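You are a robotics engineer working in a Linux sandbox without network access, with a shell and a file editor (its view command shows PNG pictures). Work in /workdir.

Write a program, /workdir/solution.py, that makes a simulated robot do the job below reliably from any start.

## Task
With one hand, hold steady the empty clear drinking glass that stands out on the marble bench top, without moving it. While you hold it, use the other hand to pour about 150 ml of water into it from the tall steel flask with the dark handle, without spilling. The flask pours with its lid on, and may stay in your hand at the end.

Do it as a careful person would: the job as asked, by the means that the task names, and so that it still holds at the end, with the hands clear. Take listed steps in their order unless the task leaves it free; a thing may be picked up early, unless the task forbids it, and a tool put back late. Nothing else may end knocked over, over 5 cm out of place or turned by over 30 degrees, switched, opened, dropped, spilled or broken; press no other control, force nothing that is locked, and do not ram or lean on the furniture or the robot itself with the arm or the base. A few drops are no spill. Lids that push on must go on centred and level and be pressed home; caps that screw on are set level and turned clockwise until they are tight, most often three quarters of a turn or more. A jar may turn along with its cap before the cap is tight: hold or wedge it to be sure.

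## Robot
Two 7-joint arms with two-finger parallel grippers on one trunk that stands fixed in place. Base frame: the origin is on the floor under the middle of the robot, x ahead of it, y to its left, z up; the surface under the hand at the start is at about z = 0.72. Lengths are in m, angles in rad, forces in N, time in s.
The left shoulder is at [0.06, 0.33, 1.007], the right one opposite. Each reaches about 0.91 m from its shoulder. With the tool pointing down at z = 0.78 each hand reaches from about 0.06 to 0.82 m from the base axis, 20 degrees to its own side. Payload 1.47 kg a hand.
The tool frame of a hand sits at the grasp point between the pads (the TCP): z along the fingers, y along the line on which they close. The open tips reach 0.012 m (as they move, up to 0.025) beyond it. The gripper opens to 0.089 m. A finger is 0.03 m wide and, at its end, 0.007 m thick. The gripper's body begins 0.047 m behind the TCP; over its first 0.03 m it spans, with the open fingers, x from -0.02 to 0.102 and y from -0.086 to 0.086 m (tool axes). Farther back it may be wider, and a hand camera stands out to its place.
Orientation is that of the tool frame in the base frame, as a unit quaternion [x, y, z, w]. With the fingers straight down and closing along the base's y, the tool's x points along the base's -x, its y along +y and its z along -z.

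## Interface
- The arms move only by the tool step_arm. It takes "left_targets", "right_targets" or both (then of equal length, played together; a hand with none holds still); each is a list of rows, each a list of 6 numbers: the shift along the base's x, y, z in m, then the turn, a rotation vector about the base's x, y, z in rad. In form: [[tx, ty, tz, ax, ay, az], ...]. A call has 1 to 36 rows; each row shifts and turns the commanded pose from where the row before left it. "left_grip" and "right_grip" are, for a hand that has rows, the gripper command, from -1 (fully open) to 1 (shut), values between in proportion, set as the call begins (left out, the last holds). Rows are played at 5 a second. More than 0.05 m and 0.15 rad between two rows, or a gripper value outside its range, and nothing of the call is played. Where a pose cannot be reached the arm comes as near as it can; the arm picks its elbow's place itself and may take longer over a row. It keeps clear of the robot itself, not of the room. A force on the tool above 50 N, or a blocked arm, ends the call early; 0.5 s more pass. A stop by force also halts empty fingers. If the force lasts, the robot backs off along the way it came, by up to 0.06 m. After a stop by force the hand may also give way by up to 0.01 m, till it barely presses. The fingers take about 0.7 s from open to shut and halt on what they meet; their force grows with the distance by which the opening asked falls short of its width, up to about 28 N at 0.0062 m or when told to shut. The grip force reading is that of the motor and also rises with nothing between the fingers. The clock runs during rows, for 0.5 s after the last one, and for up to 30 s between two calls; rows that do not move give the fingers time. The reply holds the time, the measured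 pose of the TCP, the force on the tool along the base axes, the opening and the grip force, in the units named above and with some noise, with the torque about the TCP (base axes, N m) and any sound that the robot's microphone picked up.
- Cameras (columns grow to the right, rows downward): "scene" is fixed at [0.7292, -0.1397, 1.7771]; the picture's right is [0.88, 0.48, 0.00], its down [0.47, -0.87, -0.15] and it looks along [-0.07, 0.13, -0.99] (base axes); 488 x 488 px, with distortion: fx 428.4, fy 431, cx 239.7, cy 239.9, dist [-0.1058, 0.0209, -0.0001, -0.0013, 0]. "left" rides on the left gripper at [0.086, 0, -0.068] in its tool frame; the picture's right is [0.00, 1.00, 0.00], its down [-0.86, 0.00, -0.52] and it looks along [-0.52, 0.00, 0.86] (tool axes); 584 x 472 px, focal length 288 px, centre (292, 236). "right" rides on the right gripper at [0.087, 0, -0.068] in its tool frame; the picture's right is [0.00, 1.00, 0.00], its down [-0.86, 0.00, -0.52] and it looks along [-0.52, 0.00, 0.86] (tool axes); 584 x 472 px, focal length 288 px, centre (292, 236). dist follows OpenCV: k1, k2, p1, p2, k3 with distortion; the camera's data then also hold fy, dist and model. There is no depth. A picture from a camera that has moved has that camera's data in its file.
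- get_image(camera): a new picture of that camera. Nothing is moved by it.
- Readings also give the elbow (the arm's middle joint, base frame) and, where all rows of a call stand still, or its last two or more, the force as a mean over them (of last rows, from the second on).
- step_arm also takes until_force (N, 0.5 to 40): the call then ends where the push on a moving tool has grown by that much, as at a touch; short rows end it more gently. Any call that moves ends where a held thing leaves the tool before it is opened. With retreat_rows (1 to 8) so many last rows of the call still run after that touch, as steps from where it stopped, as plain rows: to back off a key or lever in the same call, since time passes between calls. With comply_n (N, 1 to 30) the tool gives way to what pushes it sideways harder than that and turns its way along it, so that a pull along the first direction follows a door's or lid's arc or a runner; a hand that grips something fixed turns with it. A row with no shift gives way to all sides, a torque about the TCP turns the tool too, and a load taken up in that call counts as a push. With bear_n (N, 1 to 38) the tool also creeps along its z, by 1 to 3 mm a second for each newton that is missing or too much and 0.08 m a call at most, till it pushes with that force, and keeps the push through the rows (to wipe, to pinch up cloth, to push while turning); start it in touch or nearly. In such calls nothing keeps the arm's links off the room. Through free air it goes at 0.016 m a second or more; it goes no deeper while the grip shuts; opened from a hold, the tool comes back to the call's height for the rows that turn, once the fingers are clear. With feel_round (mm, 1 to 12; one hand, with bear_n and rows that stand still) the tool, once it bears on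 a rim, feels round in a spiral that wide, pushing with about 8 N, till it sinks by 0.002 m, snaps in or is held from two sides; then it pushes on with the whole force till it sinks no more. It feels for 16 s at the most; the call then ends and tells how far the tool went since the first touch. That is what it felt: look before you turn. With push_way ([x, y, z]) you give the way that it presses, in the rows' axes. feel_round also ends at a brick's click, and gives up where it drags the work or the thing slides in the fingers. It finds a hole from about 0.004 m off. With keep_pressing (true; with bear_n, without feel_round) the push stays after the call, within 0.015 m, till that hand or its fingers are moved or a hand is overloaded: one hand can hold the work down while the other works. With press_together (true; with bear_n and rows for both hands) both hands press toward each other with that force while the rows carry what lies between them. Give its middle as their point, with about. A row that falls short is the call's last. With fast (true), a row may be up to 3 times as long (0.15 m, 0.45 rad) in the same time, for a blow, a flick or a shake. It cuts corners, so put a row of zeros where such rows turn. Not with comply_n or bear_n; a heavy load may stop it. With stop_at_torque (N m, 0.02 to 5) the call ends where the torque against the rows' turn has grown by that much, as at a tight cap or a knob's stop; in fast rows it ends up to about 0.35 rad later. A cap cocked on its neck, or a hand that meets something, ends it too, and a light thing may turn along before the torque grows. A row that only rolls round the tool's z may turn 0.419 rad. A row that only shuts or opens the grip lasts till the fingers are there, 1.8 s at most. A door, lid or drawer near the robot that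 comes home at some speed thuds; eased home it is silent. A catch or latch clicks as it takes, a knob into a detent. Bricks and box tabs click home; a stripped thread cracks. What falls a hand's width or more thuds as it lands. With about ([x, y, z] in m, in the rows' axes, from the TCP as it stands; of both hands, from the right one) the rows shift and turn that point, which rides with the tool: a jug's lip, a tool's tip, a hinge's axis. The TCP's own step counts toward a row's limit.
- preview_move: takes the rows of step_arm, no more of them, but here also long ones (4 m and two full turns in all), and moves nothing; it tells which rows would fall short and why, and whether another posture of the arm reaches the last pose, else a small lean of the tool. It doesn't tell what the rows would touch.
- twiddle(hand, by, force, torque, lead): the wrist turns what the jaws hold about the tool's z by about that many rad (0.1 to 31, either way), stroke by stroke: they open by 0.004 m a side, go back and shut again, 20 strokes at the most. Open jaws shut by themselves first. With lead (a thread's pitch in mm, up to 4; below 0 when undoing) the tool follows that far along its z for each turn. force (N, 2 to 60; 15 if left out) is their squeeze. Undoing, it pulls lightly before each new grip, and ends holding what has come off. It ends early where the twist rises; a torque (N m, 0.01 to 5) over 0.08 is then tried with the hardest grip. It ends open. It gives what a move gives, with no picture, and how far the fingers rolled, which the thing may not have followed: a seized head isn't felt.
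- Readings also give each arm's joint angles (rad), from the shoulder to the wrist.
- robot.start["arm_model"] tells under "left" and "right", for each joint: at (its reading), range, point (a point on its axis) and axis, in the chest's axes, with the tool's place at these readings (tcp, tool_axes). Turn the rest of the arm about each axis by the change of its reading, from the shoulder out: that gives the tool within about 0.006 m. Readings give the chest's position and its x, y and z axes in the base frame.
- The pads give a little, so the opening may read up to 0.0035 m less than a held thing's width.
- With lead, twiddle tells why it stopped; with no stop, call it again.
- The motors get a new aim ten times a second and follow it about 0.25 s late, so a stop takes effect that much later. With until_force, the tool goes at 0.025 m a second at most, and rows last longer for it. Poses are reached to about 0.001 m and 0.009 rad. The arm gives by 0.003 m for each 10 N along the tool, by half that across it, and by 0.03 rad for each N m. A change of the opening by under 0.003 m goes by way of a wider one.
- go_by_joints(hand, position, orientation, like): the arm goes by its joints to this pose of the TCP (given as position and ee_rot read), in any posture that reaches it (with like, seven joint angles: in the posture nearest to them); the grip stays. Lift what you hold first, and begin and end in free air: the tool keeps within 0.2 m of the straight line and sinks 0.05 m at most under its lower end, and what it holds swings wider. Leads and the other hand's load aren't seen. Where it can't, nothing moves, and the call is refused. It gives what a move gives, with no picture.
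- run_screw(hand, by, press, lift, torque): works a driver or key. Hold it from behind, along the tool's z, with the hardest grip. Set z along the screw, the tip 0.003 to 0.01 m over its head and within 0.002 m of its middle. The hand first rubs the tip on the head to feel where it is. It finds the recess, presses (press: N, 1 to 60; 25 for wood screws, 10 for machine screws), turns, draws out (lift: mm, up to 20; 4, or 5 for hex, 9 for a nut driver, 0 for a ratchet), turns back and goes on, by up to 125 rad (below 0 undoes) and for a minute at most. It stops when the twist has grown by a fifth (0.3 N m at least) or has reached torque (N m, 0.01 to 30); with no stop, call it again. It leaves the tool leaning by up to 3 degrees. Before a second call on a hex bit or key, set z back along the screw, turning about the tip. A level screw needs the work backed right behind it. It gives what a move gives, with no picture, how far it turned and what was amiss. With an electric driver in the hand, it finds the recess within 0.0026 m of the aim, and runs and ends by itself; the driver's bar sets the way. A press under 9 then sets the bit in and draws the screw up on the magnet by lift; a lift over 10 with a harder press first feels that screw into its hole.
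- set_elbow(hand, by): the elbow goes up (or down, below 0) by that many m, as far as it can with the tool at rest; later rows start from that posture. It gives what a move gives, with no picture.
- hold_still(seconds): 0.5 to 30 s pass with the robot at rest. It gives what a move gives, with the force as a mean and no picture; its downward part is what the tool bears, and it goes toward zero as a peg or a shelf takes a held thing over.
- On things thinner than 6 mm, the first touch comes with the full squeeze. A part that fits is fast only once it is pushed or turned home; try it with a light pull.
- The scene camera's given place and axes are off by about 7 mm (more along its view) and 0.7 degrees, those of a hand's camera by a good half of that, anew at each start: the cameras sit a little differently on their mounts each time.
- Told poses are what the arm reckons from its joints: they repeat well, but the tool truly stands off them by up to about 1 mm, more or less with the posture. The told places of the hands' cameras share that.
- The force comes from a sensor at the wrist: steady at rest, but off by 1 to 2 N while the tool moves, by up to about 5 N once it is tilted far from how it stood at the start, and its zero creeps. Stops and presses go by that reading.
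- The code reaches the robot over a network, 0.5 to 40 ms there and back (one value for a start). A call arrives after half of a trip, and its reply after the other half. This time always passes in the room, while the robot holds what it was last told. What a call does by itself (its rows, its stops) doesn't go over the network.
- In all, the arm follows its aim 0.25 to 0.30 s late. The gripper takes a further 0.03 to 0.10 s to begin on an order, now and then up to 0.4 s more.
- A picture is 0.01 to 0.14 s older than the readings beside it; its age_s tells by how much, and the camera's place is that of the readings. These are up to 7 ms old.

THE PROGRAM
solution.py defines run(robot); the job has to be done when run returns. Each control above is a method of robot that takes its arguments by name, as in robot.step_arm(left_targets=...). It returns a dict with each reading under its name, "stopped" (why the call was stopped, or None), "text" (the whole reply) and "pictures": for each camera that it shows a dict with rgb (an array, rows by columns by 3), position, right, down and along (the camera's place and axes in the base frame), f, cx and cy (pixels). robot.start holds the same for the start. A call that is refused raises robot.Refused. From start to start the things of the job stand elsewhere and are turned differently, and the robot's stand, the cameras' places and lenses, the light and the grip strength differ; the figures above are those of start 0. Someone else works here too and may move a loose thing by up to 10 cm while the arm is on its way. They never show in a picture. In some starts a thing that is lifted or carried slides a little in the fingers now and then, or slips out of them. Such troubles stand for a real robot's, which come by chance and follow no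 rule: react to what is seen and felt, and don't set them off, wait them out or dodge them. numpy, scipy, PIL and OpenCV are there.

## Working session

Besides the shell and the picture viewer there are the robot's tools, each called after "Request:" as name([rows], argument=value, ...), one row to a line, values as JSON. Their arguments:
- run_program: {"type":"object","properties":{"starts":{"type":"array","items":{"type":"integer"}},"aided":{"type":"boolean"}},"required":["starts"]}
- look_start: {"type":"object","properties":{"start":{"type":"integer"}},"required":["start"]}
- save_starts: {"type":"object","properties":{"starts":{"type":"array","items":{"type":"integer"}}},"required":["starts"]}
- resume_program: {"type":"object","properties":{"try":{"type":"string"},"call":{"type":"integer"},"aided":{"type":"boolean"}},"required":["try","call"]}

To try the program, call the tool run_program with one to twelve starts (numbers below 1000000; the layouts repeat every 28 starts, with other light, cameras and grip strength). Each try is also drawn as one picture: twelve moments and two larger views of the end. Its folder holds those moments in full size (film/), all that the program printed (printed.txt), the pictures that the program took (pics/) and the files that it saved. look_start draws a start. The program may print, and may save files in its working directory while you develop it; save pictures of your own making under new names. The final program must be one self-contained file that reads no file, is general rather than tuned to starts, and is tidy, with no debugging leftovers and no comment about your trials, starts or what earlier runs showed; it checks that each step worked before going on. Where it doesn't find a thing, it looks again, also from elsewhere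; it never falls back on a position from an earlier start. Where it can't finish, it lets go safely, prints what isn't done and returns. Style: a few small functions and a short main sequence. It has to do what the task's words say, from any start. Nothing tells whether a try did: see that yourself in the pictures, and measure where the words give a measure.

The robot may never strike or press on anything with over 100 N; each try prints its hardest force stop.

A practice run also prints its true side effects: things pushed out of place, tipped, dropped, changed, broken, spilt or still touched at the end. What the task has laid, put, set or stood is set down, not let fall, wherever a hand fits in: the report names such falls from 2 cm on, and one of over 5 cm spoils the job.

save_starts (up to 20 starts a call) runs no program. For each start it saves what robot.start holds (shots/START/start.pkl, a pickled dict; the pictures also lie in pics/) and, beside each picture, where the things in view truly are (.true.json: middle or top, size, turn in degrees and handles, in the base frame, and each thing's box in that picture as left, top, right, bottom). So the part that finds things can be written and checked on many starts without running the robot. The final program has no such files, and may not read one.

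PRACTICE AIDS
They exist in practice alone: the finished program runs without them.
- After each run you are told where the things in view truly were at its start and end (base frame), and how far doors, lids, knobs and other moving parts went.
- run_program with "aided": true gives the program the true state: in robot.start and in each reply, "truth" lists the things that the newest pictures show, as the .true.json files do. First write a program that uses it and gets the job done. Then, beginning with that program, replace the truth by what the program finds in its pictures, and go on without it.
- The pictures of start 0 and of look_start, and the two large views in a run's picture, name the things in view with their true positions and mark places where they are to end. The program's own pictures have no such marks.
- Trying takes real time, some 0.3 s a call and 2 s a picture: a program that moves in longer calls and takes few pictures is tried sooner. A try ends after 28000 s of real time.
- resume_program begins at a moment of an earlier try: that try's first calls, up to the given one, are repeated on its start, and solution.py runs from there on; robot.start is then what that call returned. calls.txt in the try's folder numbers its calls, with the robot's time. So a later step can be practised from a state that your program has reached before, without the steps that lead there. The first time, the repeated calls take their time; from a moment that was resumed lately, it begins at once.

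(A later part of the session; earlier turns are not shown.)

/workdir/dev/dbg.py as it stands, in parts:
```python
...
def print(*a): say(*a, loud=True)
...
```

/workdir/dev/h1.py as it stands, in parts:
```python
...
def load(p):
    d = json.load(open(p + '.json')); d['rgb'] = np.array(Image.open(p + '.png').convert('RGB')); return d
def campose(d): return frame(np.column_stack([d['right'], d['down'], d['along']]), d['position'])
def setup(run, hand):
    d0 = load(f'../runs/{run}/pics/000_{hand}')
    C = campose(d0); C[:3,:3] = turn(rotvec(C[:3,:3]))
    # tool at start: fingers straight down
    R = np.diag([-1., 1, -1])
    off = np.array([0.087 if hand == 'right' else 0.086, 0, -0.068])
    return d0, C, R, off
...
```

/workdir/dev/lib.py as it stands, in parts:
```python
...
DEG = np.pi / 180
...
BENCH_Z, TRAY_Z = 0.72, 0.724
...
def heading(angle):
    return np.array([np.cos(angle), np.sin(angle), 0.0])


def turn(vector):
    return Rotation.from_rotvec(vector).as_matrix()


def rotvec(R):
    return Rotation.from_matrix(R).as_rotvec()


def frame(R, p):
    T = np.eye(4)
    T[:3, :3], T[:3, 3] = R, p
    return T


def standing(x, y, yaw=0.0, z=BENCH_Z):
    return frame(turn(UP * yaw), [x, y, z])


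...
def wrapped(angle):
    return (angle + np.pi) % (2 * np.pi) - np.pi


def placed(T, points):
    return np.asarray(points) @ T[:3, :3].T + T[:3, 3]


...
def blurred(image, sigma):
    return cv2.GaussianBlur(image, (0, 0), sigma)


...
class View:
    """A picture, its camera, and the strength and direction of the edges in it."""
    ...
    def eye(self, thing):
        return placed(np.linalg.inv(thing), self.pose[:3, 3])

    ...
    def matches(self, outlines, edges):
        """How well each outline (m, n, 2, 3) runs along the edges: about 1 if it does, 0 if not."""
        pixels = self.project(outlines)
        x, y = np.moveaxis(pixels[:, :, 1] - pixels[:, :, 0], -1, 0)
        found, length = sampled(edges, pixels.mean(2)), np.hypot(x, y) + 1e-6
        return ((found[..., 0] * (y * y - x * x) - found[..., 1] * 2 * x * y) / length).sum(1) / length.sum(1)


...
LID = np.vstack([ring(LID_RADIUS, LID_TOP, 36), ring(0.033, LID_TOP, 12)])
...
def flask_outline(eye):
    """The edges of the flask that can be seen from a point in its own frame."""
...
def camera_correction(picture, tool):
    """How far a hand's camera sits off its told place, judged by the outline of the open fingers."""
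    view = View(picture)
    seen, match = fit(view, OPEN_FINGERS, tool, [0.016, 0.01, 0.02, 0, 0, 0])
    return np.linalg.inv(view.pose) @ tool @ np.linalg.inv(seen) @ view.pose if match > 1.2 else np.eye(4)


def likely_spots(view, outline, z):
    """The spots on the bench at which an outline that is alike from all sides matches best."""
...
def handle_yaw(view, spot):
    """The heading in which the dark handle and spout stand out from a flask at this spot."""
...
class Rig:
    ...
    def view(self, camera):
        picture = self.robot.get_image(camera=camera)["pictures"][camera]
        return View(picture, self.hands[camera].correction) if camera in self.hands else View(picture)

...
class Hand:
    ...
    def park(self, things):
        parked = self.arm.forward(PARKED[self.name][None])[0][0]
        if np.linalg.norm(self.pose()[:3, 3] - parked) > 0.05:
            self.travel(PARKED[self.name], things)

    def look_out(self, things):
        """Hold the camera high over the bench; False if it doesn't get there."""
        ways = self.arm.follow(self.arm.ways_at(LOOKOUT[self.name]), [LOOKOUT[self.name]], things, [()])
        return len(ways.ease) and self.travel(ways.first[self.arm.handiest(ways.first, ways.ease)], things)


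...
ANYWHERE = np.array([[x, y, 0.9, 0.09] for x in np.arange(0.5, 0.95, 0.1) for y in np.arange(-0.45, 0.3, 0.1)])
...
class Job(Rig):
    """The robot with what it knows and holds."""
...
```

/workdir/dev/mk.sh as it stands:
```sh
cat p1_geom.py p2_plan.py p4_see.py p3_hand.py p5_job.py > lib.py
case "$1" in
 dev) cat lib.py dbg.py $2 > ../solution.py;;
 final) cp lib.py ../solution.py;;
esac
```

View /workdir/runs/024_start81/pics/011_left.png

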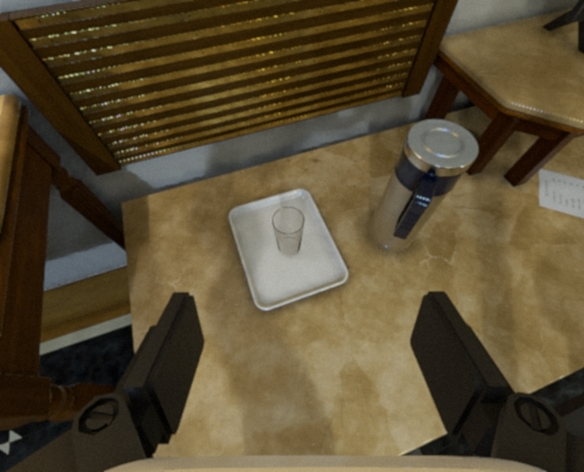

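```bash
cd /workdir/dev; sh mk.sh; export OMP_NUM_THREADS=1 OPENBLAS_NUM_THREADS=1
grep -h "survey left flask\|survey right flask" ../runs/02[24]_start*/verbose.txt | wc -l
for r in ../runs/02[24]_start*; do echo $r; grep -m1 "survey scene flask" $r/verbose.txt;  grep -m2 "survey left flask\|survey right flask" $r/verbose.txt; grep -n get_image $r/calls.txt | head -5 | cut -c1-100; done; cat data.py | head -40; ls ../shots | wc -l; ls ../shots/0 ../shots/0/pics
```

```text
76
../runs/022_start80
[6] survey scene flask True (0.640,-0.328,0.720,y-74,t0.0)
3:3 6.1 s get_image
4:4 11.7 s get_image
../runs/022_start81
[6] survey scene flask True (0.634,-0.204,0.720,y138,t0.0)
3:3 6.2 s get_image
4:4 12.1 s get_image
6:6 21.8 s get_image
9:9 30.2 s get_image
11:11 36.5 s get_image
../runs/022_start82
[5] survey scene flask True (0.655,-0.276,0.720,y-65,t0.0)
3:3 5.3 s get_image
4:4 11.7 s get_image
7:7 21.7 s get_image
13:13 37.5 s get_image
18:18 48.9 s get_image
../runs/022_start83
[10] survey scene flask True (0.724,-0.250,0.720,y113,t0.0)
3:3 9.8 s get_image
4:4 15.9 s get_image
../runs/022_start84
[6] survey scene flask True (0.748,-0.156,0.720,y-108,t0.0)
[35] survey left flask True (0.756,-0.154,0.720,y-106,t0.0)
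3:3 6.3 s get_image
4:4 11.6 s get_image
7:7 22.0 s get_image
11:11 35.2 s get_image
19:19 62.1 s get_image
../runs/022_start85
[7] survey scene flask True (0.612,-0.194,0.720,y31,t0.0)
[31] survey left flask True (0.620,-0.195,0.720,y30,t0.0)
3:3 6.9 s get_image
4:4 12.6 s get_image
7:7 21.3 s get_image
11:11 30.7 s get_image
13:13 42.3 s get_image
../runs/024_start81
[5] survey scene flask True (0.634,-0.204,0.720,y138,t0.0)
[25] survey left flask True (0.637,-0.212,0.720,y-104,t0.0)
[53] survey left flask True (0.638,-0.213,0.720,y-104,t0.0)
3:3 5.0 s get_image
4:4 9.2 s get_image
6:6 17.1 s get_image
9:9 24.9 s get_image
15:15 40.4 s get_image
../runs/024_start84
[6] survey scene flask True (0.748,-0.156,0.720,y-108,t0.0)
[33] survey left flask True (0.756,-0.153,0.720,y-107,t0.0)
3:3 6.0 s get_image
4:4 10.2 s get_image
7:7 20.0 s get_image
11:11 32.9 s get_image
16:16 48.8 s get_image
../runs/024_start86
[6] survey scene flask True (0.773,-0.166,0.720,y-147,t0.0)
3:3 6.1 s get_image
4:4 11.2 s get_image
7:7 21.2 s get_image
10:10 32.2 s get_image
12:12 37.8 s get_image
../runs/024_start88
[6] survey scene flask True (0.691,-0.289,0.720,y165,t0.0)
[26] survey left flask True (0.678,-0.282,0.720,y-128,t0.0)
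[54] survey left flask True (0.679,-0.282,0.720,y-122,t0.0)
3:3 5.9 s get_image
4:4 10.4 s get_image
7:7 17.1 s get_image
11:11 26.2 s get_image
15:15 42.3 s get_image
../runs/024_start90
[6] survey scene flask True (0.633,-0.179,0.720,y113,t0.0)
[36] survey left flask True (0.642,-0.188,0.720,y-102,t0.0)
[63] survey left flask True (0.642,-0.188,0.720,y114,t0.0)
3:3 5.6 s get_image
4:4 10.5 s get_image
8:8 22.0 s get_image
14:14 36.1 s get_image
19:19 52.3 s get_image
../runs/024_start95
[6] survey scene flask True (0.627,-0.161,0.720,y156,t0.0)
[27] survey left flask True (0.628,-0.160,0.720,y157,t0.0)
3:3 6.0 s get_image
4:4 10.2 s get_image
7:7 18.7 s get_image
11:11 27.1 s get_image
16:16 42.6 s get_image
import pickle,glob,json,numpy as np,cv2
from PIL import Image
def logs(pat='013_*'):
    for f in sorted(glob.glob(f'/workdir/runs/{pat}/log.pkl')):
        d=f.split('/')[-2]
        yield d,pickle.load(open(f,'rb'))
def startpic(d,cam):
    import cam as C
    return C.load(f'/workdir/runs/{d}/pics/000_{cam}.png')
def sheet(ims,cols,sc=1.0,out='/tmp/m.png',labels=None):
    ims=[np.ascontiguousarray(i) for i in ims]
    ims=[cv2.resize(i,None,fx=sc,fy=sc,interpolation=cv2.INTER_AREA if sc<1 else cv2.INTER_CUBIC) for i in ims]
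    h=max(i.shape[0] for i in ims);w=max(i.shape[1] for i in ims)
    M=np.zeros((h*((len(ims)+cols-1)//cols),w*cols,3),np.uint8)
    for k,i in enumerate(ims):
        if labels: cv2.putText(i,str(labels[k]),(3,12),0,0.42,(255,60,60))
        M[h*(k//cols):h*(k//cols)+i.shape[0],w*(k%cols):w*(k%cols)+i.shape[1]]=i
    Image.fromarray(M).save(out)
40
../shots/0:
pics
start.pkl

../shots/0/pics:
000_left.json
000_left.png
000_left.true.json
000_right.json
000_right.png
000_right.true.json
000_scene.json
000_scene.png
000_scene.true.json
```

```bash
cd /workdir/dev; export OMP_NUM_THREADS=1 OPENBLAS_NUM_THREADS=1
cat > y1.py <<'E'
from h1 import *
import re, time
def outline_scores(view, spot, yaws, sigma):
    edges = blurred(view.edges, sigma)
    poses = [standing(*spot[:2], yaw) for yaw in yaws]
    return np.array([view.matches(placed(pose, flask_outline(view.eye(pose)))[None], edges)[0] for pose in poses])
def corr_of(run, hand):
    import pickle
    n = int(run.split('start')[1])
    d0, C, R, off = setup(run, hand)
    st = pickle.load(open(f'../shots/{n % 28}/start.pkl', 'rb'))
    mount = np.linalg.inv(frame(Rotation.from_quat(st[hand + '_ee_rot']).as_matrix(), st[hand + '_position'])) @ campose(st['pictures'][hand])
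    mount[:3,:3] = turn(rotvec(mount[:3,:3]))
    return camera_correction(d0, C @ np.linalg.inv(mount))
def cases(pat):
    for r in sorted(glob.glob(f'../runs/{pat}')):
        run = r.split('/')[-1]
        if not os.path.exists(r + '/verbose.txt'): continue
        m = re.search(r'spot flask True \((.*?),(.*?),.*?,y(.*?),', open(r + '/verbose.txt').read())
        if m: yield run, [float(g) for g in m.groups()]
if __name__ == '__main__':
    yaws = np.arange(-180, 180, 5) * DEG
    for run, (x, y, yaw) in cases('02[24]_*'):
        k = 0; corr = None
        for f in sorted(glob.glob(f'../runs/{run}/pics/*_left.json')):
            d = json.load(open(f))
            if abs(d['position'][2] - 1.37) > 0.08 or abs(d['along'][2] + 0.87) > 0.05: continue
            k += 1
            if k > 2: break
            corr = corr_of(run, 'left') if corr is None else corr
            v = View(load(f[:-5]), corr)
            spot = likely_spots(v, LID, BENCH_Z)[0]
            out = f'{run} {f[-13:-5]} true ({x},{y},{yaw}) spot {spot[0]:.3f},{spot[1]:.3f} old {handle_yaw(v, spot)/DEG:.0f}'
            for sigma in (1, 1.5, 2.5):
                t = time.time(); s = outline_scores(v, spot, yaws, sigma)
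                far = np.abs(wrapped(yaws - yaws[s.argmax()])) > 0.5
                out += f' | {yaws[s.argmax()]/DEG:.0f} {s.max():.2f}/{s[far].max():.2f}'
            print(out, f'{time.time()-t:.1f}s')
E
python3 y1.py
```

```text
022_start81 082_left true (0.634,-0.204,138.0) spot 0.752,0.230 old -9 | -155 0.25/0.24 | -155 0.24/0.23 | -155 0.21/0.20 0.4s
022_start82 117_left true (0.655,-0.276,-65.0) spot 0.744,0.230 old 27 | -150 0.19/0.16 | -150 0.17/0.14 | -150 0.15/0.13 0.4s
022_start84 015_left true (0.748,-0.156,-108.0) spot 0.756,-0.158 old -114 | -105 1.09/1.04 | -105 0.91/0.88 | -105 0.65/0.64 0.4s
022_start85 015_left true (0.612,-0.194,31.0) spot 0.620,-0.194 old 33 | 30 1.16/1.12 | 30 0.96/0.95 | -50 0.70/0.70 0.4s
022_start85 086_left true (0.612,-0.194,31.0) spot 0.780,0.226 old -93 | -150 0.27/0.21 | -150 0.25/0.21 | -150 0.22/0.19 0.4s
024_start81 011_left true (0.634,-0.204,138.0) spot 0.636,-0.210 old -111 | -45 1.13/1.12 | -45 0.98/0.97 | -55 0.73/0.73 0.6s
024_start81 026_left true (0.634,-0.204,138.0) spot 0.636,-0.210 old -108 | -50 1.16/1.15 | -50 1.00/0.99 | -50 0.74/0.74 0.4s
024_start84 015_left true (0.748,-0.156,-108.0) spot 0.756,-0.158 old -114 | -105 1.07/1.03 | -105 0.90/0.88 | -105 0.66/0.65 0.4s
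024_start84 053_left true (0.748,-0.156,-108.0) spot 0.780,0.226 old -96 | -150 0.27/0.24 | -150 0.25/0.22 | -150 0.23/0.19 0.4s
024_start88 014_left true (0.691,-0.289,165.0) spot 0.676,-0.282 old -123 | -180 1.15/1.14 | -180 0.93/0.93 | -175 0.65/0.64 0.4s
024_start88 024_left true (0.691,-0.289,165.0) spot 0.676,-0.282 old 45 | -180 1.18/1.17 | -180 0.96/0.94 | -180 0.66/0.65 0.4s
024_start90 018_left true (0.633,-0.179,113.0) spot 0.644,-0.186 old 150 | 115 0.93/0.91 | 115 0.83/0.83 | -20 0.65/0.65 0.4s
024_start90 031_left true (0.633,-0.179,113.0) spot 0.644,-0.186 old 150 | 115 0.97/0.95 | 115 0.86/0.85 | 115 0.66/0.66 0.4s
024_start95 014_left true (0.627,-0.161,156.0) spot 0.628,-0.162 old 159 | -45 1.01/1.00 | 155 0.85/0.84 | 155 0.64/0.61 0.4s
```

```bash
cd /workdir/dev; cat > looks.py <<'E'

def run(robot):
    job = Job(robot)
    things = ANYWHERE
    for hand in job.hands.values():
        hand.park(things)
    job.view("scene")
    for hand in job.hands.values():
        print(hand.name, hand.look_out(things), hand.correction.round(5).tolist())
        job.view(hand.name)
E
sh mk.sh; cat lib.py looks.py > ../solution.py
```

```text
(no output)
```

Request:
run_program(starts=[0,1,2,3,4,5,6,7,8,9,10,11])

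```text
start 0: the program ran to its end; ended at 14 s after 7 calls; force stops 0; side effects: none; picture: runs/025_start0/film.png
truly, at the start (base frame, m): drinking glass middle [0.855, 0.081, 0.79], turned -90.0 degrees; steel flask middle [0.749, -0.169, 0.866], turned -107.0 degrees; flask lid middle [0.754, -0.154, 1.012], turned -107.0 degrees
truly, at the end (base frame, m): drinking glass middle [0.855, 0.081, 0.79], turned -90.0 degrees; steel flask middle [0.749, -0.169, 0.866], turned -107.0 degrees
left True [[1.0, 0.0, -0.0, 0.00384], [0.0, 1.0, -0.0, 0.00417], [-0.0, -0.0, 1.0, 0.00468], [0.0, 0.0, 0.0, 1.0]]
right True [[1.0, 0.0, 0.0, -0.00029], [0.0, 1.0, 0.0, 0.00226], [0.0, 0.0, 1.0, 0.00634], [0.0, 0.0, 0.0, 1.0]]

start 1: the program ran to its end; ended at 16 s after 7 calls; force stops 0; side effects: none; picture: runs/025_start1/film.png
truly, at the start (base frame, m): drinking glass middle [0.736, 0.045, 0.79], turned -90.0 degrees; steel flask middle [0.63, -0.183, 0.866], turned 31.0 degrees; flask lid middle [0.617, -0.191, 1.012], turned 31.0 degrees
truly, at the end (base frame, m): drinking glass middle [0.736, 0.045, 0.79], turned -90.0 degrees; steel flask middle [0.63, -0.183, 0.866], turned 31.0 degrees; flask lid middle [0.617, -0.191, 1.012], turned 31.0 degrees
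left True [[1.0, -0.0, -0.0, 0.00457], [-0.0, 1.0, 0.0, -0.00167], [-0.0, 0.0, 1.0, -0.00528], [0.0, 0.0, 0.0, 1.0]]
right True [[1.0, -0.0, 0.0, 0.00308], [-0.0, 1.0, 0.0, -0.00118], [0.0, 0.0, 1.0, 0.00398], [0.0, 0.0, 0.0, 1.0]]

start 2: the program ran to its end; ended at 16 s after 7 calls; force stops 0; side effects: none; picture: runs/025_start2/film.png
truly, at the start (base frame, m): drinking glass middle [0.786, 0.131, 0.79], turned -90.0 degrees; steel flask middle [0.758, -0.174, 0.866], turned -148.0 degrees; flask lid middle [0.771, -0.166, 1.012], turned -148.0 degrees
truly, at the end (base frame, m): drinking glass middle [0.786, 0.131, 0.79], turned -90.0 degrees; steel flask middle [0.758, -0.174, 0.866], turned -148.0 degrees
left True [[1.0, 0.0, -0.0, 0.00473], [0.0, 1.0, -0.0, 0.00381], [-0.0, 0.0, 1.0, 0.00511], [0.0, 0.0, 0.0, 1.0]]
right True [[1.0, 0.0, -0.0, -0.00184], [0.0, 1.0, -0.0, 0.00213], [-0.0, -0.0, 1.0, 0.00244], [0.0, 0.0, 0.0, 1.0]]

start 3: the program ran to its end; ended at 13 s after 7 calls; force stops 0; side effects: none; picture: runs/025_start3/film.png
truly, at the start (base frame, m): drinking glass middle [0.686, 0.015, 0.79], turned -90.0 degrees; steel flask middle [0.689, -0.267, 0.866], turned -64.0 degrees; flask lid middle [0.682, -0.253, 1.012], turned -64.0 degrees
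truly, at the end (base frame, m): drinking glass middle [0.686, 0.015, 0.79], turned -90.0 degrees; steel flask middle [0.689, -0.267, 0.866], turned -64.0 degrees; flask lid middle [0.682, -0.253, 1.012], turned -64.0 degrees
left True [[1.0, 0.0, -0.0, -0.0012], [-0.0, 1.0, -0.0, -0.00182], [-0.0, -0.0, 1.0, -0.00676], [0.0, 0.0, 0.0, 1.0]]
right True [[1.0, 0.0, -0.0, 0.005], [0.0, 1.0, -0.0, -0.00026], [-0.0, 0.0, 1.0, 0.00285], [0.0, 0.0, 0.0, 1.0]]

start 4: the program ran to its end; ended at 14 s after 7 calls; force stops 0; side effects: none; picture: runs/025_start4/film.png
truly, at the start (base frame, m): drinking glass middle [0.511, 0.081, 0.79], turned -90.0 degrees; steel flask middle [0.663, -0.286, 0.866], turned -177.0 degrees; flask lid middle [0.679, -0.285, 1.012], turned -177.0 degrees
truly, at the end (base frame, m): drinking glass middle [0.511, 0.081, 0.79], turned -90.0 degrees; steel flask middle [0.663, -0.286, 0.866], turned -177.0 degrees; flask lid middle [0.679, -0.285, 1.012], turned -177.0 degrees
left True [[1.0, 0.0, -0.0, 0.00291], [-0.0, 1.0, 0.0, 0.00031], [0.0, -0.0, 1.0, 0.00027], [0.0, 0.0, 0.0, 1.0]]
right True [[1.0, 0.0, 0.0, -0.00328], [0.0, 1.0, 0.0, 4e-05], [0.0, 0.0, 1.0, 0.00901], [0.0, 0.0, 0.0, 1.0]]

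start 5: the program ran to its end; ended at 16 s after 7 calls; force stops 0; side effects: none; picture: runs/025_start5/film.png
truly, at the start (base frame, m): drinking glass middle [0.547, 0.081, 0.79], turned -90.0 degrees; steel flask middle [0.567, -0.136, 0.866], turned -6.0 degrees; flask lid middle [0.552, -0.134, 1.012], turned -6.0 degrees; white tray middle [0.558, 0.088, 0.729], turned -90.0 degrees
truly, at the end (base frame, m): drinking glass middle [0.547, 0.081, 0.79], turned -90.0 degrees; steel flask middle [0.567, -0.136, 0.866], turned -6.0 degrees; flask lid middle [0.552, -0.134, 1.012], turned -6.0 degrees
left True [[1.0, -0.0, -0.0, 0.00343], [0.0, 1.0, -0.0, -0.00473], [0.0, 0.0, 1.0, -0.00114], [0.0, 0.0, 0.0, 1.0]]
right True [[1.0, -0.0, 0.0, 0.00395], [-0.0, 1.0, -0.0, 0.00343], [0.0, -0.0, 1.0, 0.00527], [0.0, 0.0, 0.0, 1.0]]

start 6: the program ran to its end; ended at 15 s after 7 calls; force stops 0; side effects: none; picture: runs/025_start6/film.png
truly, at the start (base frame, m): drinking glass middle [0.643, 0.081, 0.79], turned -90.0 degrees; steel flask middle [0.628, -0.168, 0.866], turned 114.0 degrees; flask lid middle [0.634, -0.182, 1.012], turned 114.0 degrees
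truly, at the end (base frame, m): drinking glass middle [0.643, 0.081, 0.79], turned -90.0 degrees; steel flask middle [0.628, -0.168, 0.866], turned 114.0 degrees; flask lid middle [0.634, -0.182, 1.012], turned 114.0 degrees
left True [[1.0, -0.0, -0.0, -0.00148], [-0.0, 1.0, 0.0, -0.00179], [-0.0, -0.0, 1.0, 0.01056], [0.0, 0.0, 0.0, 1.0]]
right True [[1.0, -0.0, 0.0, 0.00066], [0.0, 1.0, -0.0, 0.00075], [0.0, -0.0, 1.0, 0.00626], [0.0, 0.0, 0.0, 1.0]]

start 7: the program ran to its end; ended at 15 s after 7 calls; force stops 0; side effects: none; picture: runs/025_start7/film.png
truly, at the start (base frame, m): drinking glass middle [0.736, 0.071, 0.79], turned -90.0 degrees; steel flask middle [0.678, -0.246, 0.866], turned -72.0 degrees; flask lid middle [0.673, -0.231, 1.012], turned -72.0 degrees
truly, at the end (base frame, m): drinking glass middle [0.736, 0.071, 0.79], turned -90.0 degrees; steel flask middle [0.678, -0.246, 0.866], turned -72.0 degrees; flask lid middle [0.673, -0.231, 1.012], turned -72.0 degrees
left True [[1.0, -0.0, 0.0, 0.00255], [-0.0, 1.0, 0.0, -0.00132], [0.0, -0.0, 1.0, -0.00148], [0.0, 0.0, 0.0, 1.0]]
right True [[1.0, 0.0, 0.0, 0.00083], [0.0, 1.0, 0.0, -0.00017], [-0.0, 0.0, 1.0, -0.00469], [0.0, 0.0, 0.0, 1.0]]

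start 8: the program ran to its end; ended at 13 s after 7 calls; force stops 0; side effects: none; picture: runs/025_start8/film.png
truly, at the start (base frame, m): drinking glass middle [0.736, -0.069, 0.79], turned -90.0 degrees; steel flask middle [0.67, -0.297, 0.866], turned 128.0 degrees; flask lid middle [0.68, -0.309, 1.012], turned 128.0 degrees
truly, at the end (base frame, m): drinking glass middle [0.736, -0.069, 0.79], turned -90.0 degrees; steel flask middle [0.67, -0.297, 0.866], turned 128.0 degrees; flask lid middle [0.68, -0.309, 1.012], turned 128.0 degrees
left True [[1.0, 0.0, -0.0, 0.00081], [0.0, 1.0, -0.0, -0.00266], [0.0, 0.0, 1.0, 0.00851], [0.0, 0.0, 0.0, 1.0]]
right True [[1.0, -0.0, 0.0, 0.00255], [-0.0, 1.0, 0.0, -0.00068], [0.0, 0.0, 1.0, -0.00046], [0.0, 0.0, 0.0, 1.0]]

start 9: the program ran to its end; ended at 15 s after 7 calls; force stops 0; side effects: none; picture: runs/025_start9/film.png
truly, at the start (base frame, m): drinking glass middle [0.608, 0.031, 0.79], turned -90.0 degrees; steel flask middle [0.785, -0.258, 0.866], turned 55.0 degrees; flask lid middle [0.776, -0.271, 1.012], turned 55.0 degrees
truly, at the end (base frame, m): drinking glass middle [0.608, 0.031, 0.79], turned -90.0 degrees; steel flask middle [0.785, -0.258, 0.866], turned 55.0 degrees
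left True [[1.0, 0.0, -0.0, -6e-05], [-0.0, 1.0, -0.0, 0.00025], [0.0, 0.0, 1.0, 0.00243], [0.0, 0.0, 0.0, 1.0]]
right True [[1.0, 0.0, -0.0, -0.00061], [-0.0, 1.0, -0.0, -0.00405], [0.0, -0.0, 1.0, 0.00382], [0.0, 0.0, 0.0, 1.0]]

start 10: the program ran to its end; ended at 14 s after 7 calls; force stops 0; side effects: none; picture: runs/025_start10/film.png
truly, at the start (base frame, m): drinking glass middle [0.536, 0.081, 0.79], turned -90.0 degrees; steel flask middle [0.567, -0.316, 0.866], turned 44.0 degrees; flask lid middle [0.556, -0.327, 1.012], turned 44.0 degrees
truly, at the end (base frame, m): drinking glass middle [0.536, 0.081, 0.79], turned -90.0 degrees; steel flask middle [0.567, -0.316, 0.866], turned 44.0 degrees; flask lid middle [0.556, -0.327, 1.012], turned 44.0 degrees
left True [[1.0, -0.0, -0.0, 0.00115], [-0.0, 1.0, 0.0, 0.00198], [0.0, 0.0, 1.0, -0.00233], [0.0, 0.0, 0.0, 1.0]]
right True [[1.0, -0.0, -0.0, 0.00138], [-0.0, 1.0, -0.0, -0.00103], [-0.0, -0.0, 1.0, -0.00642], [0.0, 0.0, 0.0, 1.0]]

start 11: the program ran to its end; ended at 14 s after 7 calls; force stops 0; side effects: none; picture: runs/025_start11/film.png
truly, at the start (base frame, m): drinking glass middle [0.718, 0.081, 0.79], turned -90.0 degrees; steel flask middle [0.61, -0.155, 0.866], turned 156.0 degrees; flask lid middle [0.624, -0.161, 1.012], turned 156.0 degrees
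truly, at the end (base frame, m): drinking glass middle [0.718, 0.081, 0.79], turned -90.0 degrees; steel flask middle [0.61, -0.155, 0.866], turned 156.0 degrees; flask lid middle [0.624, -0.161, 1.012], turned 156.0 degrees
truly, parts that move: right dressing table drawer slides from 0 (shut) to 280 (open) mm: 0 at the start, 0 to 0 on the way, 0 at the end
left True [[1.0, 0.0, 0.0, -0.00226], [0.0, 1.0, -0.0, 0.00267], [0.0, -0.0, 1.0, 0.00441], [0.0, 0.0, 0.0, 1.0]]
right True [[1.0, 0.0, 0.0, 0.00173], [0.0, 1.0, -0.0, 0.00123], [-0.0, -0.0, 1.0, 0.00065], [0.0, 0.0, 0.0, 1.0]]
```

Request:
run_program(starts=[12,13,14,15,16,17,18,19,20,21,22,23])

```text
start 12: the program ran to its end; ended at 13 s after 7 calls; force stops 0; side effects: none; picture: runs/026_start12/film.png
truly, at the start (base frame, m): drinking glass middle [0.719, 0.081, 0.79], turned -90.0 degrees; steel flask middle [0.833, -0.154, 0.866], turned 55.0 degrees
truly, at the end (base frame, m): drinking glass middle [0.719, 0.081, 0.79], turned -90.0 degrees; steel flask middle [0.833, -0.154, 0.866], turned 55.0 degrees
left True [[1.0, 0.0, -0.0, 0.00204], [-0.0, 1.0, -0.0, 0.00071], [0.0, 0.0, 1.0, 0.009], [0.0, 0.0, 0.0, 1.0]]
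right True [[1.0, -0.0, 0.0, 0.00335], [-0.0, 1.0, -0.0, 0.00272], [-0.0, 0.0, 1.0, 0.01029], [0.0, 0.0, 0.0, 1.0]]

start 13: the program ran to its end; ended at 15 s after 7 calls; force stops 0; side effects: none; picture: runs/026_start13/film.png
truly, at the start (base frame, m): drinking glass middle [0.736, -0.04, 0.79], turned -90.0 degrees; steel flask middle [0.607, -0.278, 0.866], turned -133.0 degrees; flask lid middle [0.617, -0.267, 1.012], turned -133.0 degrees
truly, at the end (base frame, m): drinking glass middle [0.736, -0.04, 0.79], turned -90.0 degrees; steel flask middle [0.607, -0.278, 0.866], turned -133.0 degrees; flask lid middle [0.617, -0.267, 1.012], turned -133.0 degrees
left True [[1.0, 0.0, 0.0, 0.00196], [0.0, 1.0, 0.0, 0.00209], [0.0, 0.0, 1.0, 0.00018], [0.0, 0.0, 0.0, 1.0]]
right True [[1.0, -0.0, -0.0, -0.00342], [-0.0, 1.0, 0.0, -0.00015], [0.0, 0.0, 1.0, 0.00658], [0.0, 0.0, 0.0, 1.0]]

start 14: the program ran to its end; ended at 14 s after 7 calls; force stops 0; side effects: none; picture: runs/026_start14/film.png
truly, at the start (base frame, m): drinking glass middle [0.613, 0.031, 0.79], turned -90.0 degrees; steel flask middle [0.616, -0.227, 0.866], turned 55.0 degrees; flask lid middle [0.607, -0.24, 1.012], turned 55.0 degrees
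truly, at the end (base frame, m): drinking glass middle [0.613, 0.031, 0.79], turned -90.0 degrees; steel flask middle [0.616, -0.227, 0.866], turned 55.0 degrees; flask lid middle [0.607, -0.24, 1.012], turned 55.0 degrees
left True [[1.0, -0.0, 0.0, 0.00031], [0.0, 1.0, 0.0, 0.00071], [-0.0, -0.0, 1.0, -0.00117], [0.0, 0.0, 0.0, 1.0]]
right True [[1.0, 0.0, -0.0, -5e-05], [0.0, 1.0, -0.0, -0.00233], [-0.0, -0.0, 1.0, -0.00809], [0.0, 0.0, 0.0, 1.0]]

start 15: the program ran to its end; ended at 14 s after 7 calls; force stops 0; side effects: none; picture: runs/026_start15/film.png
truly, at the start (base frame, m): drinking glass middle [0.778, 0.081, 0.79], turned -90.0 degrees; steel flask middle [0.611, -0.158, 0.866], turned -53.0 degrees; flask lid middle [0.602, -0.146, 1.012], turned -53.0 degrees
truly, at the end (base frame, m): drinking glass middle [0.778, 0.081, 0.79], turned -90.0 degrees; steel flask middle [0.611, -0.158, 0.866], turned -53.0 degrees; flask lid middle [0.602, -0.146, 1.012], turned -53.0 degrees
left True [[1.0, -0.0, -0.0, 0.00173], [0.0, 1.0, -0.0, -0.00061], [-0.0, -0.0, 1.0, -0.00552], [0.0, 0.0, 0.0, 1.0]]
right True [[1.0, 0.0, -0.0, 0.00403], [0.0, 1.0, 0.0, -0.00343], [0.0, 0.0, 1.0, 0.00026], [0.0, 0.0, 0.0, 1.0]]

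start 16: the program ran to its end; ended at 15 s after 7 calls; force stops 0; side effects: none; picture: runs/026_start16/film.png
truly, at the start (base frame, m): drinking glass middle [0.686, 0.041, 0.79], turned -90.0 degrees; steel flask middle [0.7, -0.232, 0.866], turned 41.0 degrees; flask lid middle [0.688, -0.242, 1.012], turned 41.0 degrees
truly, at the end (base frame, m): drinking glass middle [0.686, 0.041, 0.79], turned -90.0 degrees; steel flask middle [0.7, -0.232, 0.866], turned 41.0 degrees; flask lid middle [0.688, -0.242, 1.012], turned 41.0 degrees
left True [[1.0, 0.0, 0.0, -0.00423], [0.0, 1.0, -0.0, 0.00612], [0.0, 0.0, 1.0, 0.0119], [0.0, 0.0, 0.0, 1.0]]
right True [[1.0, -0.0, 0.0, -0.00039], [0.0, 1.0, 0.0, -0.0023], [-0.0, -0.0, 1.0, 0.00453], [0.0, 0.0, 0.0, 1.0]]

start 17: the program ran to its end; ended at 18 s after 7 calls; force stops 0; side effects: none; picture: runs/026_start17/film.png
truly, at the start (base frame, m): drinking glass middle [0.8, 0.081, 0.79], turned -90.0 degrees; steel flask middle [0.729, -0.239, 0.866], turned -71.0 degrees; flask lid middle [0.724, -0.224, 1.012], turned -71.0 degrees; right dressing table drawer middle [0.682, 0.79, 0.946], slid to 0.0 (shut 0.0, open 0.28)
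truly, at the end (base frame, m): drinking glass middle [0.8, 0.081, 0.79], turned -90.0 degrees; steel flask middle [0.729, -0.239, 0.866], turned -71.0 degrees; flask lid middle [0.724, -0.224, 1.012], turned -71.0 degrees
truly, parts that move: right dressing table drawer slides from 0 (shut) to 280 (open) mm: 0 at the start, 0 to 0 on the way, 0 at the end
left True [[1.0, -0.0, 0.0, -0.00128], [0.0, 1.0, 0.0, 0.00179], [-0.0, 0.0, 1.0, 0.00776], [0.0, 0.0, 0.0, 1.0]]
right True [[1.0, 0.0, -0.0, 0.0016], [-0.0, 1.0, -0.0, -0.00139], [0.0, 0.0, 1.0, 0.00048], [0.0, 0.0, 0.0, 1.0]]

start 18: the program ran to its end; ended at 13 s after 7 calls; force stops 0; side effects: none; picture: runs/026_start18/film.png
truly, at the start (base frame, m): drinking glass middle [0.571, 0.081, 0.79], turned -90.0 degrees; steel flask middle [0.601, -0.292, 0.866], turned -176.0 degrees; flask lid middle [0.616, -0.291, 1.012], turned -176.0 degrees
truly, at the end (base frame, m): drinking glass middle [0.571, 0.081, 0.79], turned -90.0 degrees; steel flask middle [0.601, -0.292, 0.866], turned -176.0 degrees; flask lid middle [0.616, -0.291, 1.012], turned -176.0 degrees
left True [[1.0, 0.0, -0.0, -0.00282], [0.0, 1.0, 0.0, 0.00312], [-0.0, 0.0, 1.0, -0.00012], [0.0, 0.0, 0.0, 1.0]]
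right True [[1.0, 0.0, -0.0, 0.00021], [0.0, 1.0, -0.0, 0.00181], [0.0, 0.0, 1.0, -0.0035], [0.0, 0.0, 0.0, 1.0]]

start 19: the program ran to its end; ended at 14 s after 7 calls; force stops 0; side effects: none; picture: runs/026_start19/film.png
truly, at the start (base frame, m): drinking glass middle [0.773, 0.031, 0.79], turned -90.0 degrees; steel flask middle [0.611, -0.27, 0.866], turned -87.0 degrees; flask lid middle [0.61, -0.254, 1.012], turned -87.0 degrees
truly, at the end (base frame, m): drinking glass middle [0.773, 0.031, 0.79], turned -90.0 degrees; steel flask middle [0.611, -0.27, 0.866], turned -87.0 degrees; flask lid middle [0.61, -0.254, 1.012], turned -87.0 degrees
left True [[1.0, 0.0, 0.0, -0.00187], [-0.0, 1.0, 0.0, 0.00327], [-0.0, 0.0, 1.0, 0.00232], [0.0, 0.0, 0.0, 1.0]]
right True [[1.0, -0.0, 0.0, 0.00068], [0.0, 1.0, 0.0, 0.00217], [-0.0, 0.0, 1.0, 0.00127], [0.0, 0.0, 0.0, 1.0]]

start 20: the program ran to its end; ended at 14 s after 7 calls; force stops 0; side effects: none; picture: runs/026_start20/film.png
truly, at the start (base frame, m): drinking glass middle [0.619, 0.131, 0.79], turned -90.0 degrees; steel flask middle [0.809, -0.115, 0.866], turned 116.0 degrees
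truly, at the end (base frame, m): drinking glass middle [0.619, 0.131, 0.79], turned -90.0 degrees; steel flask middle [0.809, -0.115, 0.866], turned 116.0 degrees
left True [[1.0, -0.0, -0.0, -0.00015], [-0.0, 1.0, -0.0, 0.0044], [0.0, 0.0, 1.0, 0.00125], [0.0, 0.0, 0.0, 1.0]]
right True [[1.0, -0.0, 0.0, -0.00222], [-0.0, 1.0, -0.0, 0.0054], [0.0, -0.0, 1.0, 0.00394], [0.0, 0.0, 0.0, 1.0]]

start 21: the program ran to its end; ended at 13 s after 7 calls; force stops 0; side effects: none; picture: runs/026_start21/film.png
truly, at the start (base frame, m): drinking glass middle [0.736, -0.117, 0.79], turned -90.0 degrees; steel flask middle [0.66, -0.349, 0.866], turned -74.0 degrees; flask lid middle [0.656, -0.334, 1.012], turned -74.0 degrees
truly, at the end (base frame, m): drinking glass middle [0.736, -0.117, 0.79], turned -90.0 degrees; steel flask middle [0.66, -0.349, 0.866], turned -74.0 degrees; flask lid middle [0.656, -0.334, 1.012], turned -74.0 degrees
left True [[1.0, 0.0, -0.0, -0.00352], [0.0, 1.0, -0.0, 0.00208], [-0.0, -0.0, 1.0, -0.00372], [0.0, 0.0, 0.0, 1.0]]
right True [[1.0, 0.0, -0.0, -0.0011], [0.0, 1.0, 0.0, -0.00292], [-0.0, 0.0, 1.0, 0.00568], [0.0, 0.0, 0.0, 1.0]]

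start 22: the program ran to its end; ended at 15 s after 7 calls; force stops 0; side effects: none; picture: runs/026_start22/film.png
truly, at the start (base frame, m): drinking glass middle [0.686, 0.062, 0.79], turned -90.0 degrees; steel flask middle [0.659, -0.281, 0.866], turned 154.0 degrees; flask lid middle [0.673, -0.288, 1.012], turned 154.0 degrees
truly, at the end (base frame, m): drinking glass middle [0.686, 0.062, 0.79], turned -90.0 degrees; steel flask middle [0.659, -0.281, 0.866], turned 154.0 degrees; flask lid middle [0.673, -0.288, 1.012], turned 154.0 degrees
truly, parts that move: right dressing table drawer slides from 0 (shut) to 280 (open) mm: 0 at the start, 0 to 0 on the way, 0 at the end
left True [[1.0, -0.0, 0.0, 0.00407], [-0.0, 1.0, -0.0, 0.00037], [-0.0, 0.0, 1.0, -0.00729], [0.0, 0.0, 0.0, 1.0]]
right True [[1.0, -0.0, 0.0, 0.00277], [0.0, 1.0, 0.0, -0.00299], [-0.0, -0.0, 1.0, -0.00545], [0.0, 0.0, 0.0, 1.0]]

start 23: the program ran to its end; ended at 15 s after 7 calls; force stops 0; side effects: none; picture: runs/026_start23/film.png
truly, at the start (base frame, m): drinking glass middle [0.605, 0.081, 0.79], turned -90.0 degrees; steel flask middle [0.743, -0.132, 0.866], turned 171.0 degrees; flask lid middle [0.758, -0.134, 1.012], turned 171.0 degrees
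truly, at the end (base frame, m): drinking glass middle [0.605, 0.081, 0.79], turned -90.0 degrees; steel flask middle [0.743, -0.132, 0.866], turned 171.0 degrees
left True [[1.0, -0.0, -0.0, -0.00194], [-0.0, 1.0, 0.0, 0.00244], [0.0, -0.0, 1.0, 0.0025], [0.0, 0.0, 0.0, 1.0]]
right True [[1.0, 0.0, 0.0, 0.00581], [0.0, 1.0, -0.0, -0.00038], [-0.0, -0.0, 1.0, -0.0012], [0.0, 0.0, 0.0, 1.0]]
```

Request:
run_program(starts=[24,25,26,27])

```text
start 24: the program ran to its end; ended at 13 s after 7 calls; force stops 0; side effects: none; picture: runs/027_start24/film.png
truly, at the start (base frame, m): drinking glass middle [0.67, 0.031, 0.79], turned -90.0 degrees; steel flask middle [0.644, -0.332, 0.866], turned -74.0 degrees; flask lid middle [0.64, -0.317, 1.012], turned -74.0 degrees
truly, at the end (base frame, m): drinking glass middle [0.67, 0.031, 0.79], turned -90.0 degrees; steel flask middle [0.644, -0.332, 0.866], turned -74.0 degrees; flask lid middle [0.64, -0.317, 1.012], turned -74.0 degrees
left True [[1.0, -0.0, -0.0, 0.0013], [-0.0, 1.0, -0.0, 0.00176], [0.0, 0.0, 1.0, -0.00481], [0.0, 0.0, 0.0, 1.0]]
right True [[1.0, -0.0, -0.0, 0.00214], [-0.0, 1.0, -0.0, -0.00118], [-0.0, 0.0, 1.0, -0.00215], [0.0, 0.0, 0.0, 1.0]]

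start 25: the program ran to its end; ended at 16 s after 7 calls; force stops 0; side effects: none; picture: runs/027_start25/film.png
truly, at the start (base frame, m): drinking glass middle [0.686, 0.057, 0.79], turned -90.0 degrees; steel flask middle [0.624, -0.198, 0.866], turned 137.0 degrees; flask lid middle [0.635, -0.208, 1.012], turned 137.0 degrees
truly, at the end (base frame, m): drinking glass middle [0.686, 0.057, 0.79], turned -90.0 degrees; steel flask middle [0.624, -0.198, 0.866], turned 137.0 degrees; flask lid middle [0.635, -0.208, 1.012], turned 137.0 degrees
left True [[1.0, 0.0, 0.0, 0.00553], [0.0, 1.0, 0.0, 0.0009], [0.0, 0.0, 1.0, -0.00017], [0.0, 0.0, 0.0, 1.0]]
right True [[1.0, 0.0, 0.0, -0.00104], [-0.0, 1.0, -0.0, 0.00109], [-0.0, -0.0, 1.0, 0.00582], [0.0, 0.0, 0.0, 1.0]]

start 26: the program ran to its end; ended at 13 s after 7 calls; force stops 0; side effects: none; picture: runs/027_start26/film.png
truly, at the start (base frame, m): drinking glass middle [0.776, 0.081, 0.79], turned -90.0 degrees; steel flask middle [0.65, -0.279, 0.866], turned -64.0 degrees; flask lid middle [0.643, -0.265, 1.012], turned -64.0 degrees
truly, at the end (base frame, m): drinking glass middle [0.776, 0.081, 0.79], turned -90.0 degrees; steel flask middle [0.65, -0.279, 0.866], turned -64.0 degrees; flask lid middle [0.643, -0.265, 1.012], turned -64.0 degrees
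left True [[1.0, 0.0, 0.0, 0.00175], [-0.0, 1.0, -0.0, 0.00461], [0.0, 0.0, 1.0, -0.00205], [0.0, 0.0, 0.0, 1.0]]
right True [[1.0, 0.0, 0.0, -0.00024], [-0.0, 1.0, 0.0, -0.00037], [-0.0, -0.0, 1.0, -0.00169], [0.0, 0.0, 0.0, 1.0]]

start 27: the program ran to its end; ended at 17 s after 7 calls; force stops 0; side effects: none; picture: runs/027_start27/film.png
truly, at the start (base frame, m): drinking glass middle [0.776, 0.031, 0.79], turned -90.0 degrees; steel flask middle [0.721, -0.23, 0.866], turned 114.0 degrees; flask lid middle [0.727, -0.244, 1.012], turned 114.0 degrees
truly, at the end (base frame, m): drinking glass middle [0.776, 0.031, 0.79], turned -90.0 degrees; steel flask middle [0.721, -0.23, 0.866], turned 114.0 degrees; flask lid middle [0.727, -0.244, 1.012], turned 114.0 degrees
left True [[1.0, -0.0, 0.0, -0.00096], [0.0, 1.0, 0.0, -0.00249], [-0.0, -0.0, 1.0, 0.00331], [0.0, 0.0, 0.0, 1.0]]
right True [[1.0, -0.0, -0.0, 0.00061], [-0.0, 1.0, 0.0, 0.00015], [0.0, 0.0, 1.0, 0.00206], [0.0, 0.0, 0.0, 1.0]]
```

```bash
cd /workdir/dev; export OMP_NUM_THREADS=1 OPENBLAS_NUM_THREADS=1
cat > y2.py <<'E'
from h1 import *
import pickle, ast
YAW = [-107,31,-148,-64,-177,-6,114,-72,128,55,44,156,55,-133,55,-53,41,-71,-176,-87,116,-74,154,171,-74,137,-64,114]
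MID = [(.749,-.169),(.63,-.183),(.758,-.174),(.689,-.267),(.663,-.286),(.567,-.136),(.628,-.168),(.678,-.246),(.67,-.297),(.785,-.258),(.567,-.316),(.61,-.155),(.833,-.154),(.607,-.278),(.616,-.227),(.611,-.158),(.7,-.232),(.729,-.239),(.601,-.292),(.611,-.27),(.809,-.115),(.66,-.349),(.659,-.281),(.743,-.132),(.644,-.332),(.624,-.198),(.65,-.279),(.721,-.23)]
def truth(n):
    n %= 28; return np.array(MID[n]) - 0.0157 * heading(YAW[n] * DEG)[:2], YAW[n] * DEG
def build():
    data = []
    for r in sorted(glob.glob('../runs/02[567]_*')):
        n = int(r.split('start')[1])
        corr = {l.split()[0]: np.array(ast.literal_eval(l[l.index('[['):])) for l in open(r + '/printed.txt') if '[[' in l}
        for cam in ('scene', 'left', 'right'):
            f = sorted(glob.glob(f'{r}/pics/*_{cam}.json'))[-1][:-5]
            c = corr.get(cam, np.eye(4)); v = View(load(f), c)
            data.append((n, cam, f, c, likely_spots(v, LID, BENCH_Z)))
    for r in sorted(glob.glob('../runs/0[12]*')):
        n = int(r.split('start')[1])
        if n >= 28 and os.path.exists(r + '/pics/003_scene.json') and n not in [d[0] for d in data]:
            f = r + '/pics/003_scene'
            data.append((n, 'scene', f, np.eye(4), likely_spots(View(load(f)), LID, BENCH_Z)))
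    pickle.dump(data, open('yaw.pkl', 'wb'))
if __name__ == '__main__':
    build()
    for n, cam, f, c, spots in pickle.load(open('yaw.pkl', 'rb')):
        xy, yaw = truth(n); d = np.linalg.norm(spots[:, :2] - xy, axis=1); k = d.argmin()
        e = wrapped(handle_yaw(View(load(f), c), spots[k]) - yaw) / DEG
        if k or d[k] > 0.03 or abs(e) > 15: print(n, cam, 'rank', k, f'off {d[k]*1000:.0f} yaw err {e:.0f} true {yaw/DEG:.0f}')
    print(len(pickle.load(open('yaw.pkl', 'rb'))))
E
time python3 y2.py
```

```text
0 right rank 0 off 6 yaw err -31 true -107
10 left rank 0 off 8 yaw err 40 true 44
2 left rank 0 off 6 yaw err -41 true -148
2 right rank 0 off 5 yaw err 97 true -148
3 left rank 0 off 11 yaw err -95 true -64
4 left rank 0 off 9 yaw err 51 true -177
4 right rank 0 off 2 yaw err 126 true -177
6 scene rank 0 off 4 yaw err -15 true 114
7 left rank 0 off 10 yaw err -30 true -72
8 left rank 0 off 3 yaw err -131 true 128
12 right rank 0 off 1 yaw err -106 true 55
13 left rank 0 off 4 yaw err 19 true -133
14 left rank 0 off 4 yaw err 38 true 55
17 left rank 0 off 2 yaw err -64 true -71
18 left rank 0 off 3 yaw err 26 true -176
19 left rank 0 off 7 yaw err -156 true -87
20 left rank 0 off 9 yaw err -77 true 116
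20 right rank 0 off 1 yaw err -161 true 116
21 left rank 0 off 4 yaw err -85 true -74
22 left rank 0 off 7 yaw err 44 true 154
23 left rank 0 off 6 yaw err -126 true 171
23 right rank 0 off 7 yaw err 147 true 171
24 left rank 0 off 12 yaw err -70 true -74
25 left rank 0 off 1 yaw err 109 true 137
26 left rank 0 off 9 yaw err -44 true -64
27 left rank 0 off 10 yaw err 144 true 114
89
real	0m48.309s
user	0m45.592s
sys	0m1.269s
```

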